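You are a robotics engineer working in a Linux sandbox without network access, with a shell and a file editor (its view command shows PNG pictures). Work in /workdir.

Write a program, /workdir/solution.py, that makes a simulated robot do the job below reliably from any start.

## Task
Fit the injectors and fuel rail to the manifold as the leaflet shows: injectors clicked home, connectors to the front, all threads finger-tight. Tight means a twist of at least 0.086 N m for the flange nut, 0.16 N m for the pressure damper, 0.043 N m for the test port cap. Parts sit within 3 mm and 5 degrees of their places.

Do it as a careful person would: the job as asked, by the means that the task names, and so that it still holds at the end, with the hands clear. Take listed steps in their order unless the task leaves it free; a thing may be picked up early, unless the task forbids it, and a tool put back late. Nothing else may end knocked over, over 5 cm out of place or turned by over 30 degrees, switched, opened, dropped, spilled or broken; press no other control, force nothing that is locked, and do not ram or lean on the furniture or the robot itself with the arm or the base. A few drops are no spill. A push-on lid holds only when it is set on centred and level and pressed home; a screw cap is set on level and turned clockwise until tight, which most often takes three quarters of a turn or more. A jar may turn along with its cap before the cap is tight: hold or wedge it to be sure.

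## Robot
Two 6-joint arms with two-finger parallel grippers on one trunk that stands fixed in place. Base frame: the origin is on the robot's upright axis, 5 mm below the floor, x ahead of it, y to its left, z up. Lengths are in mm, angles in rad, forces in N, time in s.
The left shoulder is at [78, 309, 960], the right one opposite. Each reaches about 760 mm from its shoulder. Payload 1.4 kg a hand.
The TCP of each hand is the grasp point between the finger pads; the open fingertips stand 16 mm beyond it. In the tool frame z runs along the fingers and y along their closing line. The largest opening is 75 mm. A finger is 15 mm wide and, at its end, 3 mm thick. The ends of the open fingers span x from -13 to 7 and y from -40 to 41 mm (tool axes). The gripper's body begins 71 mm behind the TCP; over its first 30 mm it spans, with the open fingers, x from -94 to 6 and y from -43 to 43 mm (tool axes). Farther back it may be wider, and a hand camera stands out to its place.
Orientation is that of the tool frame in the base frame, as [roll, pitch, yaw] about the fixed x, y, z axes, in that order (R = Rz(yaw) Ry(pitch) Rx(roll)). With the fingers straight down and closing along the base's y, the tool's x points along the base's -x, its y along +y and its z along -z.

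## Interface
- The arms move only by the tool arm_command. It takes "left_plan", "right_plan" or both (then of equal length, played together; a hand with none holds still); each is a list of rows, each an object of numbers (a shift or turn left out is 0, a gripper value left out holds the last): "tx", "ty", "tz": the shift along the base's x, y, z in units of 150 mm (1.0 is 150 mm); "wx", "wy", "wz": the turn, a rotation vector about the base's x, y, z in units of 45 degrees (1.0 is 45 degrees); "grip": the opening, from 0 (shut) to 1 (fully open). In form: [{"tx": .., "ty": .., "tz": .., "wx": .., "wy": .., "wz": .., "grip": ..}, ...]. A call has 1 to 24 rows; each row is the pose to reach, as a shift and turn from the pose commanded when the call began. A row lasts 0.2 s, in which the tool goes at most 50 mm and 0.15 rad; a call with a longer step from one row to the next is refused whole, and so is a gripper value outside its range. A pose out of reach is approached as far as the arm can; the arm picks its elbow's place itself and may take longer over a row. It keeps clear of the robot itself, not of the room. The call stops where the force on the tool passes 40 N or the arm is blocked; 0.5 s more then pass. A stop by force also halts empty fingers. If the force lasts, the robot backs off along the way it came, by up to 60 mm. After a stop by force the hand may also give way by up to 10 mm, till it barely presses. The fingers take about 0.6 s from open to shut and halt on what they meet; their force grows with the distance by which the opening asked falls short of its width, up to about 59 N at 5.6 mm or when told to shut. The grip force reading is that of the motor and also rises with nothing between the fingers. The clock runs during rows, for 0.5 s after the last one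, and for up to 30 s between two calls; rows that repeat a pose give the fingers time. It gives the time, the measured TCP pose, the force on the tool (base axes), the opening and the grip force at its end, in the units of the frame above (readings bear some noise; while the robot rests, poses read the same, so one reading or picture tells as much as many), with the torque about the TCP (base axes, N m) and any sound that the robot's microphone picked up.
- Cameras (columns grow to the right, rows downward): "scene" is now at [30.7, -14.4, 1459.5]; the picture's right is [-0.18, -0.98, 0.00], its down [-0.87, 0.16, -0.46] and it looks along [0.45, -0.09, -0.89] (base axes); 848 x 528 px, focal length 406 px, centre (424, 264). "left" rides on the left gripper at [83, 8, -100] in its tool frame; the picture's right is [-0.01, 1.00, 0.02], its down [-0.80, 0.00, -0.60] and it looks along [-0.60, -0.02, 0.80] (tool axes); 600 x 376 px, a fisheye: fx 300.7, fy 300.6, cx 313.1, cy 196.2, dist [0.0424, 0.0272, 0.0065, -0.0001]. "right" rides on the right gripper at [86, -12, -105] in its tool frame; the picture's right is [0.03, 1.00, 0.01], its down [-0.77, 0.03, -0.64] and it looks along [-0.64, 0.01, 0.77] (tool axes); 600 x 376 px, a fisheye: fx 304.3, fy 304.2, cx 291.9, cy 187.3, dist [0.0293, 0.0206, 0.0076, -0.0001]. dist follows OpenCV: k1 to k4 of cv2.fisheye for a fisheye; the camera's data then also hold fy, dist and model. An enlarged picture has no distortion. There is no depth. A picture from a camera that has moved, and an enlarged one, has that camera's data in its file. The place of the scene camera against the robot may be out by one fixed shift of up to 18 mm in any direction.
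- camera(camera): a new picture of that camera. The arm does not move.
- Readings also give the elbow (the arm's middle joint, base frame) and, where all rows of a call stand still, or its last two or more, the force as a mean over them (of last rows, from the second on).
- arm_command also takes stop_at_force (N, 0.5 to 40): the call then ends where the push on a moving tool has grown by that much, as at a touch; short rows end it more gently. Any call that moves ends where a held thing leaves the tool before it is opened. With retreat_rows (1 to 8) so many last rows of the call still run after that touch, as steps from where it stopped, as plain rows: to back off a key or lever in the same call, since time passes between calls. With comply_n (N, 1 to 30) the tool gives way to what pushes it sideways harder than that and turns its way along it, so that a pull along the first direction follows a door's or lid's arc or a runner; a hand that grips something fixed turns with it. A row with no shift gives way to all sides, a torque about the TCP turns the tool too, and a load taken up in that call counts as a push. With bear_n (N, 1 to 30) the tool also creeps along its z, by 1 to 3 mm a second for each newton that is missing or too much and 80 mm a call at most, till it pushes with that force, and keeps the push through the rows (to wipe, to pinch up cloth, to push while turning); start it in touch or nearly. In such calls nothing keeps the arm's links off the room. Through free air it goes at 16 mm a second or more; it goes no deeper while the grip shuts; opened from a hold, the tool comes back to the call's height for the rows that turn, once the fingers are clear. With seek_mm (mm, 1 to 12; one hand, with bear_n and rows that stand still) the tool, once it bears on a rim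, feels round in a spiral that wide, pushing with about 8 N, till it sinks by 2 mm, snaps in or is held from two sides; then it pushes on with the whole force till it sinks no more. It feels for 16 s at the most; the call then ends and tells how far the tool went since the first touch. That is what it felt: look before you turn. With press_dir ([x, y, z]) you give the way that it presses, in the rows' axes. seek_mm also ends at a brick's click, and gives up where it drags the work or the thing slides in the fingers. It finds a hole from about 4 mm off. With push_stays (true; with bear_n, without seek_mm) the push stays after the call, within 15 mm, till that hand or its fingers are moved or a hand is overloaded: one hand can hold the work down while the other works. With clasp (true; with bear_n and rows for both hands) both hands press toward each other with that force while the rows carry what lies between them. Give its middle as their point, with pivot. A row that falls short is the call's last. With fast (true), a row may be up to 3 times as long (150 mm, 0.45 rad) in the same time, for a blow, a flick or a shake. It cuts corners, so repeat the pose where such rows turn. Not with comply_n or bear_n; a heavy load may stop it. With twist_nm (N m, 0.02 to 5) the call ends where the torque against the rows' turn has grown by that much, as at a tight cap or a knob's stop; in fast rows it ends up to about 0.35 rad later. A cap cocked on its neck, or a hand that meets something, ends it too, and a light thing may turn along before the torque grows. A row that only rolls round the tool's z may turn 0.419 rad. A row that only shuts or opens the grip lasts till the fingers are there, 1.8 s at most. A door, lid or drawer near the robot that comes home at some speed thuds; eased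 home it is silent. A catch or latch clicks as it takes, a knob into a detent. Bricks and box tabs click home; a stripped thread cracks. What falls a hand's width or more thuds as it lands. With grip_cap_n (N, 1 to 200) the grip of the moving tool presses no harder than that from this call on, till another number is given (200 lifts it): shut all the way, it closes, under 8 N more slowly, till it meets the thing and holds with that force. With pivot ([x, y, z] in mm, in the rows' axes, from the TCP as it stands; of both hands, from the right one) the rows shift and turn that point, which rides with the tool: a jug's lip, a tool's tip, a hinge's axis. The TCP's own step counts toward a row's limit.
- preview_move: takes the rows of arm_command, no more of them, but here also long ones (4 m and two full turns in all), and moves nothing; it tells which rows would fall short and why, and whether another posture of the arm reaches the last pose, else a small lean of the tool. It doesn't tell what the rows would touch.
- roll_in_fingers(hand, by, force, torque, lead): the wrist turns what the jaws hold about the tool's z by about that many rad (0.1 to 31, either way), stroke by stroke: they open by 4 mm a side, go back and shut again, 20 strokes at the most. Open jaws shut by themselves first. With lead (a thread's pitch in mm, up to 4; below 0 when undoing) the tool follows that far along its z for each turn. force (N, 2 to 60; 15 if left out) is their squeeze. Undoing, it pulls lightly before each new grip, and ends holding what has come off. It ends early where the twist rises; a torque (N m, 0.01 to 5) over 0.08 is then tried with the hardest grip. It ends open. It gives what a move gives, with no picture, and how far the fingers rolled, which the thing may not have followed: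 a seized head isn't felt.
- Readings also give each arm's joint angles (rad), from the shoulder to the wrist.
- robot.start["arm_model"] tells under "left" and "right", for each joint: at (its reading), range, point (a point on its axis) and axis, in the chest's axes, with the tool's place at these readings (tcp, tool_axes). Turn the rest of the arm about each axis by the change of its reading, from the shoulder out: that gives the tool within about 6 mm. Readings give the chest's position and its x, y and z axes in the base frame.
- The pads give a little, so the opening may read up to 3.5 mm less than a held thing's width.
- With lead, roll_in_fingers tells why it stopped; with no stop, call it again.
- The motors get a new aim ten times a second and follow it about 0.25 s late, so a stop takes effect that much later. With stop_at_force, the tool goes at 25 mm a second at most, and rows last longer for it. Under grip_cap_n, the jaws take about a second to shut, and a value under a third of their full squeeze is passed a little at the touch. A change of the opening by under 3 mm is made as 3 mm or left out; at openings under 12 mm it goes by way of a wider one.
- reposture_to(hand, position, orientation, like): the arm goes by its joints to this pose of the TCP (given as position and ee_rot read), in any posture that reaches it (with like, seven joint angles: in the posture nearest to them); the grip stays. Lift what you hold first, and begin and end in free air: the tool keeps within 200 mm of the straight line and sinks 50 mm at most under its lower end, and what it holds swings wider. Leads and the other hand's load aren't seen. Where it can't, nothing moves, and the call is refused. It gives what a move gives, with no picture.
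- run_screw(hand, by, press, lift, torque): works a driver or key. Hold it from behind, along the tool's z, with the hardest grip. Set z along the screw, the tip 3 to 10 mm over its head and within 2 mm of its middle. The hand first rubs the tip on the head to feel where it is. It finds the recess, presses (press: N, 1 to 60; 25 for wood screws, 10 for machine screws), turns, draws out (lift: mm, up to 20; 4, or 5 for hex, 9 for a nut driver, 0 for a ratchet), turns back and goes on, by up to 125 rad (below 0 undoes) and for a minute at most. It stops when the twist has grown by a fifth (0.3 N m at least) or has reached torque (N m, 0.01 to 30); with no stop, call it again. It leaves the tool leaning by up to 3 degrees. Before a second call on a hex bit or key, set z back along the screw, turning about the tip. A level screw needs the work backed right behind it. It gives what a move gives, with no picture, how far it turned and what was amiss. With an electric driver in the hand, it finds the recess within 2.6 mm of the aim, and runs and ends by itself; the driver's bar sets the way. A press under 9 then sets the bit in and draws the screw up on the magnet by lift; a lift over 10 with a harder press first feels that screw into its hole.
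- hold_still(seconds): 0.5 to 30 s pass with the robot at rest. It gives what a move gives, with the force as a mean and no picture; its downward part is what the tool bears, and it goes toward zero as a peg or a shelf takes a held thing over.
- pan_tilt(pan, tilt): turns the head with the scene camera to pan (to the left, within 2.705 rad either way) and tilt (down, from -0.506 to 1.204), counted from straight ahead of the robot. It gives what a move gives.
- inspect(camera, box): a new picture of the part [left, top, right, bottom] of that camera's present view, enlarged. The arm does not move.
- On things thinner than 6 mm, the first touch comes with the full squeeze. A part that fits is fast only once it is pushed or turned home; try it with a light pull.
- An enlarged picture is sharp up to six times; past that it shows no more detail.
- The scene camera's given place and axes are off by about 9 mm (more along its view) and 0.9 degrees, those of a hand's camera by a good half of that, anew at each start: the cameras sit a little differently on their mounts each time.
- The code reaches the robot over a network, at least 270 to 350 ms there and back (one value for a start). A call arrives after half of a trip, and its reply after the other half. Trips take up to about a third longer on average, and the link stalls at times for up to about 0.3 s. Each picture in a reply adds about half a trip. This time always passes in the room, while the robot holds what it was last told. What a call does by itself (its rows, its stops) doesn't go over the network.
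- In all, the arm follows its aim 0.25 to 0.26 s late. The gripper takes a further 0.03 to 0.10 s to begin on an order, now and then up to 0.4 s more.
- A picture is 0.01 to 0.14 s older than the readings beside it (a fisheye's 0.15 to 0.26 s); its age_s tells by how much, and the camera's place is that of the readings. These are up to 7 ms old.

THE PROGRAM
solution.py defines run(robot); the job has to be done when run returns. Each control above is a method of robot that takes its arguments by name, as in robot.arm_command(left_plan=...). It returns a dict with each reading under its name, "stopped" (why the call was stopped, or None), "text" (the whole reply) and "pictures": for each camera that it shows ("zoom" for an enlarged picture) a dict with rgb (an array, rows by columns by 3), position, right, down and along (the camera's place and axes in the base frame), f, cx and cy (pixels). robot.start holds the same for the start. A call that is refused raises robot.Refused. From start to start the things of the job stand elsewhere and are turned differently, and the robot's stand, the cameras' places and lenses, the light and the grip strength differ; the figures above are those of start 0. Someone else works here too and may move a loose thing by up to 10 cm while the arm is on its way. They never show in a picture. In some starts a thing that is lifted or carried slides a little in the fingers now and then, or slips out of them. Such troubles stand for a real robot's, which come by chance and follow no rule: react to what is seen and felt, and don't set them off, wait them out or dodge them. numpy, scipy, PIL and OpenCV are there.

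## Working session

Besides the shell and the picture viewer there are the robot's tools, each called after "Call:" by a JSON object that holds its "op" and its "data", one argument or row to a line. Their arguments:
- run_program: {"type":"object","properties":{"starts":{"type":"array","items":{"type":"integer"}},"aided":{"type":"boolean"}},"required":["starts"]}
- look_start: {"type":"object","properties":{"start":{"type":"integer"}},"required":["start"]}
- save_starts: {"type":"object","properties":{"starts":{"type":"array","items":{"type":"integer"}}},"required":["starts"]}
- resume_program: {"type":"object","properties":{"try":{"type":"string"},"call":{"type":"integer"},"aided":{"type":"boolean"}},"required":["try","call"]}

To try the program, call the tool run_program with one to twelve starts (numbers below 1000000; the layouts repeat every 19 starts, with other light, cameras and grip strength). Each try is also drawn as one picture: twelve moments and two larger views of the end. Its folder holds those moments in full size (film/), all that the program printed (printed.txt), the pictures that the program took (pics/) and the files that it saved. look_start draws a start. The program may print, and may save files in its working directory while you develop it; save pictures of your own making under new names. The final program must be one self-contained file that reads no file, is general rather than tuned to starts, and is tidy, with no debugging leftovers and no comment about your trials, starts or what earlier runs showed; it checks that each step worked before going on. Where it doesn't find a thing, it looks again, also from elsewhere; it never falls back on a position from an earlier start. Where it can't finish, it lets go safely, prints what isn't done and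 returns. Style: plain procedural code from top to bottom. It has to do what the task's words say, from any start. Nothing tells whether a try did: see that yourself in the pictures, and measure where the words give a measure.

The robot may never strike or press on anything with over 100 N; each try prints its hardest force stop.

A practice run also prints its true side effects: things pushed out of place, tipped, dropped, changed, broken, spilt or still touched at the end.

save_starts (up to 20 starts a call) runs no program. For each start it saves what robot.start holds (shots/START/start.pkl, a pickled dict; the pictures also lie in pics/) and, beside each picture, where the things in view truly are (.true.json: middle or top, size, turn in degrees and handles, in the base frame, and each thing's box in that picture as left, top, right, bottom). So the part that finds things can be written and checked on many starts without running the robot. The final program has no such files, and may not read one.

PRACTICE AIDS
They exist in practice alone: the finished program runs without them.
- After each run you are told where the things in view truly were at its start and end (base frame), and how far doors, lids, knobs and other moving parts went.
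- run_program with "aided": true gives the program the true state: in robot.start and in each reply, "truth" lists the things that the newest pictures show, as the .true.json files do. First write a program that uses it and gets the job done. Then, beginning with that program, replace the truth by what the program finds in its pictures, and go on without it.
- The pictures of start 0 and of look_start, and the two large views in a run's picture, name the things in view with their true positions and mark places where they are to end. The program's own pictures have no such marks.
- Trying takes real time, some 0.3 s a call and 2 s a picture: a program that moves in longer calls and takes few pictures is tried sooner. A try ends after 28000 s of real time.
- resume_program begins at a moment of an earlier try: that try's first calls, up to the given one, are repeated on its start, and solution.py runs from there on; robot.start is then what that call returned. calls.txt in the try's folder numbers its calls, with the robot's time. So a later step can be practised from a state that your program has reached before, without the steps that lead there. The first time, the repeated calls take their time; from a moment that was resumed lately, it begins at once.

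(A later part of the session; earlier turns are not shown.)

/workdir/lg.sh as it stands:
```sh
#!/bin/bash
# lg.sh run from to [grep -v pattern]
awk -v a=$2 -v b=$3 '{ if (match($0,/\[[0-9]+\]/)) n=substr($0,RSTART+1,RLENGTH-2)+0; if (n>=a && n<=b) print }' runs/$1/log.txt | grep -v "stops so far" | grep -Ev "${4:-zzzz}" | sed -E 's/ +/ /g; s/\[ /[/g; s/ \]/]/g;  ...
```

```bash
cd /workdir; for s in 24 33; do ./lg.sh 039_start$s 60 400 "held|learn|locate|identify|off |TRUE.*foot 0|hover|CHECKPOINT|END" | cut -c1-150; done
```

```text
[61] bench [421.0 12.2 743.5] 4.4 sd [4.9 3.6 3.1] true [427.7 11.8 741.] 4.0
[61] HANDS ['left', 'right']
[61] injector [-49.6 245.7 5.0] 0 yaw 109 TRUE [-54.2 252.5] foot 5 yaw -160
[61] injector [-3.4 246.1 5.0] 1 yaw 98 TRUE [-7.1 253.2] foot 5 yaw -172
[61] injector [42.3 245.7 5.0] 0 yaw 116 TRUE [36. 253.2] foot 5 yaw -154
[61] injector [88.0 245.3 5.] 0 yaw 101 TRUE [84.1 253.8] foot 5 yaw -168
[61] rail [-106.2 -10.1 5.3] 0 yaw 0 TRUE [-86.6 5.2] foot 5 yaw -90
[61] PLAN seal [-160.8 35.4 0.0] -> [0. 132. 47.4] left cost 0.3 width 33 tilts 0 0 az -120 -120 final real 98
[71] bear 4 {} pad [-160.0 35.3 3.8] F [0.8 -1.9 4.6] w 33.3 g 0.0
[71] FEEL 0.2 dF 5.2 at [-161.2 33.2]
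[78] shut pad [-161.7 34.4 10.3] F [0.3 0.1 -0.3] w 20.2 g 8.4
[90] bear 5 {} pad [0.1 133.1 59.0] F [-0.4 -1.7 6.] w 20.2 g 7.7 part [-0.0 132.3 50.2] axis [0.0 -0.0]
[91] text: the left tool went since the first touch: [0.1, 0.3, -3.9]
[91] bear 6 {'seek_mm': 3} pad [0.7 134.8 54.7] F [-2.7 0.8 6.3] w 20.2 g 7.6 part [0.6 134.2 45.9] axis [-0.6 -1.1]
[96] CHECK seal [0.5 132.3 49.5] tilt [-1.4 -0.9] yaw 1.2 TRUE [-0.5 132.5] foot 49 yaw -13
[99] bear 12 {} pad [0.3 134.0 60.7] F [-1.4 -1.5 12.6] w 14.1 g 0.4
[104] CHECK seal [0.6 132.3 48.7] tilt [-0.0 0.0] yaw 1.2 TRUE [-0.5 132.5] foot 48 yaw -14
[108] bear 12 {} pad [0.8 134.0 60.6] F [-0.9 -1.3 13.3] w 14.1 g 0.6
[113] CHECK seal [0.5 132.2 48.4] tilt [0.1 -0.1] yaw 1.2 TRUE [-0.5 132.5] foot 48 yaw -14
[113] PLAN seal [-70.6 488.6 -0.0] -> [0. 44. 47.4] left cost 0.3 width 33 tilts 0 0 az -60 -120 final real 177
[120] bear 4 {} pad [-70.8 491.6 5.1] F [1.2 -0.0 5.4] w 33.1 g 0.1
[120] FEEL 1.5 dF 4.8 at [-69.5 489.4]
[124] shut pad [-70.3 491.9 11.6] F [-0.2 0.0 -0.2] w 19.8 g 8.7
[140] bear 5 {} pad [0.4 45.2 60.4] F [0.5 -1.4 6.3] w 19.8 g 8.7 part [0.3 45.2 50.3] axis [-0.1 -0.4]
[141] text: the left tool went since the first touch: [0.4, -0.9, -5.8]
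[141] bear 6 {'seek_mm': 3} pad [-0.1 43.3 54.8] F [1.1 -0.4 8.8] w 19.8 g 9.2 part [-0.2 43.6 44.6] axis [0.6 -2.1]
[146] CHECK seal [0.8 44.9 50.3] tilt [-3.3 -8.3] yaw -59.1 TRUE [0.3 44.2] foot 48 yaw -92
[151] bear 12 {} pad [0.6 46.4 60.7] F [0.5 -2.0 12.1] w 13.9 g 0.1
[156] CHECK seal [0.5 44.2 48.5] tilt [0.0 -0.1] yaw -59.4 TRUE [0.3 44.2] foot 48 yaw -92
[156] PLAN seal [44.3 -248.5 0.0] -> [0. -44. 47.4] right cost 0.3 width 33 tilts 0 0 az -90 -240 final real 242
[166] bear 4 {} pad [43.6 -248.3 1.5] F [-0.9 -0.0 4.6] w 33.1 g 0.0
[166] FEEL -2.1 dF 3.1 at [43.7 -250.7]
[173] shut pad [45.1 -246. 11.3] F [-0.0 -1.2 -0.7] w 19.8 g 8.4
[192] bear 5 {} pad [0.3 -43.9 60.3] F [0.0 1.5 6.6] w 19.8 g 8.2 part [-0.5 -43.2 50.4] axis [1. 0.2]
[193] text: the right tool went since the first touch: [0.3, -1.2, -5.3]
[193] bear 6 {'seek_mm': 3} pad [1.0 -45.6 54.6] F [1.6 1.5 9.] w 19.8 g 7.9 part [0.1 -44.9 44.7] axis [0.5 0.8]
[198] CHECK seal [0.1 -44.5 49.2] tilt [0.8 -1.0] yaw -150.8 TRUE [1.1 -44.0] foot 49 yaw 172
[204] bear 12 {} pad [0.0 -45.7 61.0] F [-0.9 2.6 12.1] w 13.9 g 0.2
[209] CHECK seal [0.2 -44.6 48.6] tilt [0.2 -0.0] yaw -150.8 TRUE [1.1 -44.0] foot 48 yaw 172
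[209] PLAN seal [-175.0 167.8 0.0] -> [0. -132. 47.4] right cost 0.4 width 33 tilts 8 8 az -260 -20 final real 315
[219] bear 4 {} pad [-174.0 166.2 5.0] F [-1.0 -4.0 4.1] w 33.0 g 0.0
[219] FEEL 0.8 dF 3.8 at [-174.1 166.9]
[229] shut pad [-174.3 166.7 4.3] F [0.6 2.6 4.8] w 20.0 g 7.5
[238] bear 5 {} pad [-2.8 -131.2 55.6] F [0.3 0.6 7.] w 20.0 g 7.3 part [-0.4 -132.0 52.3] axis [0.2 -0.2]
[239] text: the right tool went since the first touch: [0.3, -0.1, 0.0]
[239] bear 6 {'seek_mm': 3} pad [-2.4 -131.4 54.9] F [-1.8 -0.3 8.4] w 20.0 g 7.9 part [-0.0 -132.2 51.6] axis [0.7 -0.6]
[249] bear 5 {} pad [-3.2 -131.3 55.1] F [-2.6 -2.1 5.2] w 20.0 g 7.8 part [-0.8 -132.2 51.9] axis [0.0 -0.0]
[250] text: the right tool went since the first touch: [-0.1, 0.2, 0.0]
[250] bear 6 {'seek_mm': 3} pad [-3.0 -132.0 55.0] F [-0.2 0.9 6.9] w 20.0 g 7.2 part [-0.6 -132.9 51.7] axis [0.3 -0.1]
[259] bear 5 {} pad [-2.8 -131.3 55.4] F [1.0 0.3 7.4] w 20.0 g 7.7 part [-0.4 -132.1 52.1] axis [-0.1 0.2]
[260] text: the right tool went since the first touch: [0.2, -0.1, 0.1]
[260] bear 6 {'seek_mm': 3} pad [-2.7 -131.8 55.2] F [2.2 0.0 7.9] w 20.0 g 7.8 part [-0.3 -132.7 52.0] axis [0.1 -0.2]
Trouble: the seal does not go into its place
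[261] TROUBLE the seal does not go into its place ['fit_part:1687', 'bring:1635', 'set_down:1567']
[276] bear 5 {} pad [57.3 -240.4 2.4] F [-1.6 -0.0 6.7] w 20.0 g 8.3 part [59.8 -239.8 -0.7] axis [-0.1 -0.2]
[281] PLAN seal [60.2 -239.1 -0.0] -> [0. -132. 47.4] right cost 0.3 width 33 tilts 0 0 az 0 -20 final real 441
[287] bear 4 {} pad [59.0 -239.6 1.9] F [-1.7 -0.3 4.4] w 33.0 g 0.0
[287] FEEL -1.6 dF 2.7 at [61.5 -239.6]
[296] shut pad [60.4 -237.7 9.8] F [-1.7 -0.7 0.3] w 20.6 g 3.9
[308] bear 5 {} pad [-0.5 -131.6 57.2] F [1.3 -0.1 5.9] w 20.6 g 4.7 part [0.3 -131.8 49.2] axis [-0.0 -0.0]
[309] text: the right tool went since the first touch: [-0.7, 0.1, -2.5]
[309] bear 6 {'seek_mm': 3} pad [-1.4 -130.9 54.2] F [-1.6 -1.1 5.4] w 20.5 g 4.9 part [-0.6 -131.1 46.3] axis [-0.3 -0.0]
[314] CHECK seal [-0.1 -131.5 49.7] tilt [-0.7 0.5] yaw -110.3 TRUE [1.1 -131.2] foot 49 yaw 129
[318] bear 12 {} pad [-0.7 -131.7 60.2] F [2.5 -0.5 13.1] w 14.6 g 0.1
[323] CHECK seal [-0.1 -131.4 48.6] tilt [0.2 0.2] yaw -110.3 TRUE [1.1 -131.2] foot 48 yaw 129
[323] PLAN injector [-49.6 245.7 5.0] -> [0. 132. 40.3] left cost 0.0 width 27 tilts 0 0 az -11 60 final real 516
[333] shut pad [-48.9 245.3 65.4] F [0.3 -0.1 1.7] w 12.2 g 57.7
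[346] bear 5 {} pad [-0.2 132.3 100.2] F [3.2 -0.2 7.7] w 12.2 g 58.1 part [-0.1 131.9 41.2] axis [-0.3 -0.1]
[347] bear 14 {} pad [-0.6 131.7 99.1] F [2.3 2.0 14.3] w 12.2 g 58.3 part [-0.5 131.0 40.1] axis [-0.3 0.1]
[348] text: heard: snap
[348] bear 20 {} pad [-1.1 131.7 97.7] F [-0.1 2.7 17.8] w 12.2 g 57.8 part [-1.0 130.9 38.7] axis [-0.2 0.3]
[349] bear 1 {} pad [-0.1 131.6 99.4] F [-2.0 2.2 1.1] w 12.2 g 58.6 part [0.0 130.8 40.3] axis [-0.3 0.2]
[353] CHECK injector [0.0 132.6 41.0] tilt [0.1 -0.1] yaw -179.8 TRUE [-9.5 132.1] foot 40 yaw -89
[354] RESULT home 5 real 560 cpu 60 robot 640.2 troubles 1
[71] bench [473.0 -112.6 735.7] 0.9 sd [5.0 3.8 3.] true [472.6 -111.6 733.] 1.0
[71] HANDS ['left', 'right']
[71] injector [-3.5 245.2 5.0] 0 yaw 98 TRUE [-6.2 252.8] foot 5 yaw -172
[71] injector [42.0 245.2 5.0] 0 yaw 115 TRUE [36.7 252.0] foot 5 yaw -154
[71] injector [87.9 245.2 4.9] 0 yaw 101 TRUE [84.7 253.2] foot 5 yaw -168
[71] injector [-79.5 263.2 18.0] 99 yaw -16 TRUE [-82.7 226.1] foot -5 yaw -68
[71] rail [-106.1 -10.1 5.0] 0 yaw 0 TRUE [-86.6 5.2] foot 5 yaw -90
[71] nut [0.7 481.2 0.0] 0 yaw -27 TRUE [-1.2 481.7] foot 1 yaw 3
[71] nut [-40.1 -228.9 0.0] 0 yaw 50 TRUE [-38.6 -229.6] foot 1 yaw -39
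[71] cap [-89.2 308.5 0.0] 0 yaw 0 TRUE [-91.3 308.3] foot 1 yaw 70
[71] PLAN seal [24.7 326.4 0.0] -> [0. 132. 47.4] left cost 0.3 width 33 tilts 8 8 az -10 20 final real 157
[78] bear 4 {} pad [26.0 327.7 3.3] F [-1.7 0.6 5.9] w 33.4 g 0.2
[78] FEEL -0.7 dF 5.2 at [26.8 327.5]
[84] shut pad [25.5 326.6 9.6] F [-0.5 0.1 0.9] w 20.4 g 7.8
[98] bear 5 {} pad [-0.6 132.0 58.2] F [-0.3 2.4 5.6] w 20.4 g 7.8 part [-0.5 132.1 49.0] axis [0.0 -0.2]
[99] text: the left tool went since the first touch: [-0.4, 0.1, -2.5]
[99] bear 6 {'seek_mm': 3} pad [-1.3 131.8 55.2] F [-3.9 2.4 6.4] w 20.4 g 7.4 part [-1.2 131.9 46.1] axis [-0.2 -0.5]
[104] CHECK seal [-1.8 131.8 50.7] tilt [9.8 2.1] yaw 29.6 TRUE [-1.3 131.7] foot 48 yaw -138
[110] bear 12 {} pad [-2.0 132.5 64.3] F [3.9 -0.9 12.4] w 14.3 g 0.2
[115] CHECK seal [-1.5 131.8 50.4] tilt [9.2 2.3] yaw 29.5 TRUE [-1.3 131.7] foot 48 yaw -138
[121] bear 12 {} pad [-0.7 132.0 63.8] F [2.1 -1.1 12.6] w 14.3 g 0.2
[126] CHECK seal [-1.3 131.8 50.5] tilt [8.7 2.4] yaw 29.5 TRUE [-1.3 131.7] foot 48 yaw -138
Trouble: the seal does not sit right
[126] TROUBLE the seal does not sit right ['fit_part:1695']
[126] PLAN seal [-1.3 131.8 50.5] -> [0. 132. 47.4] left cost 0.5 width 33 tilts 11 20 az 19 -50 final real 230
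[134] shut pad [-0.2 132.4 58.6] F [-5.7 3.6 -0.2] w 19.5 g 18.4
[137] bear 5 {} pad [0.1 132.9 58.1] F [1.3 -1.8 5.5] w 19.9 g 9.4 part [-0.4 132.7 48.8] axis [-0.0 -0.2]
[138] text: the left tool went since the first touch: [0.4, 0.1, -1.4]
[138] bear 6 {'seek_mm': 3} pad [1.0 134.4 56.1] F [0.7 -2.0 8.3] w 19.9 g 9.3 part [0.8 134.1 46.7] axis [-1.9 0.5]
[143] CHECK seal [-0.8 131.9 50.2] tilt [9.5 6.2] yaw 29.7 TRUE [-0.3 131.7] foot 48 yaw -138
[146] bear 12 {} pad [-0.5 131.1 61.9] F [-2.0 0.9 14.] w 14.1 g 1.0
[151] CHECK seal [0.0 132.3 48.2] tilt [0.1 0.0] yaw 29.8 TRUE [-0.3 131.7] foot 48 yaw -138
[151] PLAN seal [-25.2 -329.2 0.0] -> [0. 44. 47.4] right cost 0.3 width 33 tilts 8 8 az -40 -20 final real 271
[161] bear 4 {} pad [-24.8 -328.9 3.8] F [1.5 0.4 5.7] w 33.4 g 0.1
[161] FEEL -0.3 dF 6.4 at [-24.2 -329.3]
[167] shut pad [-22.6 -326.9 11.5] F [-1.2 0.3 0.] w 19.9 g 7.2
[178] bear 5 {} pad [0.1 44.2 59.8] F [2.5 1.2 5.1] w 19.9 g 7.8 part [-0.1 44.3 49.1] axis [0.0 -0.2]
[179] text: the right tool went since the first touch: [0.1, -0.1, -3.2]
[179] bear 6 {'seek_mm': 3} pad [-0.8 45.9 56.0] F [-3.1 -1.0 7.] w 19.9 g 7.9 part [-1.3 46.2 45.3] axis [1.0 -1.2]
[184] CHECK seal [0.1 44.4 49.7] tilt [-7.3 2.3] yaw 21.2 TRUE [-0.9 43.7] foot 48 yaw 14
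[188] bear 12 {} pad [0.7 44.3 60.2] F [1.8 0.1 13.8] w 14.1 g 0.7
[193] CHECK seal [-0.0 44.5 48.2] tilt [0.0 0.0] yaw 21.0 TRUE [-0.9 43.7] foot 48 yaw 14
[193] PLAN seal [-157.2 -190.2 0.0] -> [0. -44. 47.4] right cost 0.3 width 33 tilts 0 0 az -30 -260 final real 336
[201] bear 4 {} pad [-155.9 -189.2 3.4] F [-1.2 0.1 6.6] w 33.0 g 0.3
[201] FEEL -0.1 dF 6.0 at [-153.7 -190.4]
[205] shut pad [-156.1 -190.1 9.9] F [1.4 -0.6 -0.1] w 20.8 g 4.8
[220] bear 5 {} pad [0.7 -44.6 57.7] F [-0.5 0.1 5.1] w 20.8 g 4.5 part [0.4 -44.7 48.7] axis [0.1 0.0]
[221] text: the right tool went since the first touch: [-0.2, -0.1, -2.9]
[221] bear 6 {'seek_mm': 3} pad [0.6 -45.6 53.7] F [-3.5 -1.5 5.7] w 20.2 g 8.6 part [0.3 -45.7 44.7] axis [-0.3 0.3]
[226] CHECK seal [-0.1 -44.4 48.4] tilt [0.7 0.7] yaw 129.0 TRUE [0.5 -44.3] foot 48 yaw 173
[226] PLAN seal [-89.3 474.6 0.0] -> [-150. 120. 0.] left cost 1.8 width 33 tilts 0 0 az -260 -90 RELAY real 391
[235] bear 4 {} pad [-90.8 476.7 4.] F [-1.6 0.4 2.9] w 33.0 g 0.0
[235] FEEL 0.3 dF 0.1 at [-91.1 479.1]
[239] shut pad [-89.2 477.1 9.4] F [-1.6 -0.7 0.2] w 20.8 g 4.3
[252] bear 5 {} pad [-149.6 119.4 9.2] F [-1.0 0.4 6.1] w 20.8 g 4.4 part [-149.6 121.0 0.0] axis [-0.0 -0.3]
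[256] PLAN seal [-150.1 120.3 1.1] -> [0. -132. 47.4] right cost 0.3 width 33 tilts 0 0 az -270 -90 final real 428
[264] bear 4 {} pad [-150.8 119.9 3.7] F [-0.6 -1.4 5.9] w 33.2 g 0.0
[264] FEEL 0.1 dF 4.9 at [-150.7 122.4]
[269] shut pad [-150.3 121.0 10.5] F [0.4 -0.4 -0.4] w 20.2 g 8.3
[285] bear 5 {} pad [0.8 -132. 59.1] F [0.2 -0.7 4.8] w 19.9 g 8.5 part [1.1 -131.4 49.7] axis [-0.2 -0.3]
[286] text: the right tool went since the first touch: [-0.6, 0.4, -4.7]
[286] bear 6 {'seek_mm': 3} pad [-0.4 -129.6 53.9] F [-1.7 -1.4 8.] w 20.2 g 9.2 part [-0.0 -129.0 44.5] axis [-0.2 -1.0]
[291] CHECK seal [0.5 -131.7 47.9] tilt [-1.0 0.4] yaw -8.9 TRUE [0.0 -132.3] foot 48 yaw 117
[291] PLAN injector [42.0 245.2 5.0] -> [0. 132. 40.3] left cost 0.1 width 27 tilts 16 16 az -55 10 final real 499
[305] shut pad [42.0 242.9 65.3] F [-0.8 -0.3 0.2] w 12.2 g 55.9
[331] bear 5 {} pad [0.8 132.6 100.5] F [0.5 -0.6 4.3] w 12.2 g 56.4 part [0.7 132.7 41.4] axis [-0.2 -0.1]
[332] bear 14 {} pad [0.9 132.4 98.7] F [0.8 -1.3 13.3] w 12.2 g 56.1 part [0.9 132.4 39.6] axis [-0.3 -0.0]
[333] text: heard: snap
[333] bear 20 {} pad [0.8 133.0 96.7] F [-0.4 0.1 18.6] w 12.2 g 55.6 part [1.1 133.0 37.6] axis [-0.5 -0.0]
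[334] bear 1 {} pad [1.3 132.4 98.9] F [-4.5 3.8 3.1] w 12.2 g 55.6 part [1.3 132.5 39.9] axis [-0.3 -0.1]
[338] CHECK injector [0.7 132.4 40.8] tilt [0.4 -0.0] yaw 180.0 TRUE [-9.3 131.8] foot 41 yaw -92
[339] RESULT home 5 real 561 cpu 95 robot 629.7 troubles 1
```

```bash
cd /workdir && cat /tmp/a.txt /tmp/b.txt | sed -E 's/[a-z]{3}\[[01]\.[0-9]\] [lr][0-9]+\/[0-9]+ \| //g' | cut -c1-420
```

```text
0: src [('spa', inf)]
inj[3.8] l27/8@-50,245 r27/40 | spa[36.2] l25.8/52#-150,-160 r30/24 | nut[2.5] l27/48 | 54 s
1: src []
sea[2.3] r33/52 | cap[3.8] r21/0@-100,200 r26/20 | 44 s
2: src []
sea[3.4] l33/48@-150,-120 r33/0 | inj[3.0] l27/16@-50,245 r27/24 | inj[4.2] l27/28@-50,245 r27/24 | inj[5.4] l27/46@-50,245 r27/24 | nut[2.3] l27/8@-150,120 r27/8 | 93 s
3: src []
nut[2.0] l27/44 | 48 s
4: src []
inj[2.1] l27/28 | spa[2.4] r25/16 | 46 s
5: src []
inj[2.7] l27/36 | cap[1.7] r26/0@-150,-120 l26/8 | 56 s
6: src []
sea[1.8] l33/0@-150,240 r33/0 | nut[2.5] r27/52 | 45 s
7: src [('nut', 2.5)]
inj[3.2] l27/36@0,-132 r27/0 | nut[5.7] l27/48@-50,-240 r27/8 | cap[2.0] r26/0@-150,-120 l26/8 | 57 s
8: src [('spa', 5.7), ('inj', inf), ('nut', inf)]
sea[1.8] l33/0@-150,120 r33/0 | early cap[5.2] r26/24@-150,120 | inj[3.1] l27/0@-50,245 r27/40 | inj[4.6] l28.2/11#-129,229 l27/28 | spa[8.2] r25/60 | nut[2.2] r27/44 | nut[10.0] r24.4/30#-100,200 r27/24 | 66 s
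9: src []
inj[2.6] l27/0@-50,245 r27/28 | inj[3.0] l27/16@-50,245 r27/24 | 58 s
10: src [('spa', inf)]
inj[3.1] l27/8@-50,245 l27/32 | inj[3.8] l27/16@-50,245 r27/40 | spa[27.4] r25.8/30#-150,120 r30/20 | 61 s
11: src []
55 s
12: src [('dam', inf), ('cap', 4.5)]
inj[3.2] l27/16@-50,245 l27/32 | nut[3.3] r27/52 | cap[28.4] l21.8/39#-100,-200 l26/24 | dam[13.2] r46.2/43#-150,160 r51/36 | 78 s
13: src []
46 s
14: src [('inj', inf)]
sea[1.8] l33/0@-150,120 r33/0 | inj[9.2] l28.2/28#-172,332 l27/33@0,-132 r27/8 | nut[2.5] l27/0@-150,280 r27/20 | 54 s
15: src []
inj[3.0] l27/32 | cap[1.7] r26/8@-100,-120 l26/8 | 49 s
16: src []
sea[2.5] l33/36 | inj[3.0] l27/16@-50,245 l27/28 | inj[3.7] l27/8@-50,245 l27/40 | nut[3.4] l27/52 | nut[6.6] l27/52@-100,-280 r27/40 | cap[2.8] r26/0@-150,-160 l26/28 | 54 s
17: src []
sea[2.5] r33/48 | nut[2.6] r27/32 | dam[3.0] r51/32@-50,-280 r51/0 | 38 s
18: src []
sea[2.1] r33/52 | early dam[3.9] r51/36@-50,-400 | inj[3.3] l27/8@-50,245 r27/28 | inj[4.3] l27/28@-50,245 r27/28 | inj[5.3] l27/51@-50,245 r27/36 | nut[2.9] r27/52 | nut[3.9] l27/36@-150,120 r27/28 | cap[2.0] r26/44 | 60 s
```

```bash
cd /workdir && ls && wc -l src/*
```

```text
__pycache__
data
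dev
fin.sh
lg.sh
mk.sh
pics
runs
shots
solution.py
src
src_ctx3
src_ctx4
start0
  105 src/10_head.py
  136 src/20_shapes.py
  220 src/30_fit.py
  207 src/40_arm.py
  202 src/50_move.py
  156 src/60_see.py
  205 src/65_find.py
  158 src/70_plan.py
  230 src/80_handle.py
  177 src/85_fit.py
   29 src/90_run.py
 1825 total
0:020_start0:65 1:021_start1:47 2:021_start2:61 3:021_start3:63 4:021_start4:59 5:021_start5:64 6:021_start6:63 7:021_start7:63 8:021_start8:60 9:021_start9:62 10:022_start10:63 11:022_start11:63 12:022_start12:59 13:022_start13:63 14:022_start14:63 15:022_start15:64 16:022_start16:60 17:022_start17:60 18:022_start18:62 
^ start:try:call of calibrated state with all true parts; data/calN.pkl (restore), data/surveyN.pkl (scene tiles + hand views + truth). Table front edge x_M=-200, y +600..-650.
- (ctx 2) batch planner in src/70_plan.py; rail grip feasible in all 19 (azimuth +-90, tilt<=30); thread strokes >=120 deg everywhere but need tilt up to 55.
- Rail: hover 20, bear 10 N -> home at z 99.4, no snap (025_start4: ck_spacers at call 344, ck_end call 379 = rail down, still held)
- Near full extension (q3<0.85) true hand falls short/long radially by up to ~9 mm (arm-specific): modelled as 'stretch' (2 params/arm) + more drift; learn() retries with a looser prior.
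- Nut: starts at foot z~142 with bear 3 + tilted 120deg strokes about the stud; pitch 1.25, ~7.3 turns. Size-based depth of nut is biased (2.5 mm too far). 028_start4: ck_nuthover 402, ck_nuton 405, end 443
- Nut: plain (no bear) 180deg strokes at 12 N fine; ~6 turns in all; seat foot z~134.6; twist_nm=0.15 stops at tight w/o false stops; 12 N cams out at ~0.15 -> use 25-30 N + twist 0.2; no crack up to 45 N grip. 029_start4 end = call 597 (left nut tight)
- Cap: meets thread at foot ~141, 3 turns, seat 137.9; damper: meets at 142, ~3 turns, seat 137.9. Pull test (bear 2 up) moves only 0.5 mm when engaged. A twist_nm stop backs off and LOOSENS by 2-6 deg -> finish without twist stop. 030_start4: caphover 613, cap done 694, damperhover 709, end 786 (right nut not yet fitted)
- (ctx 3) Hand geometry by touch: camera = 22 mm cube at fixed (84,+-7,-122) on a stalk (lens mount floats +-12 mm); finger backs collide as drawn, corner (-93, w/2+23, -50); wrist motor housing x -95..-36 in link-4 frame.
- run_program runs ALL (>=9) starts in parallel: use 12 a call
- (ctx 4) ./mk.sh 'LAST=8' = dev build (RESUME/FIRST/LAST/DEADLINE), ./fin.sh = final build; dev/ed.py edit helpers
```

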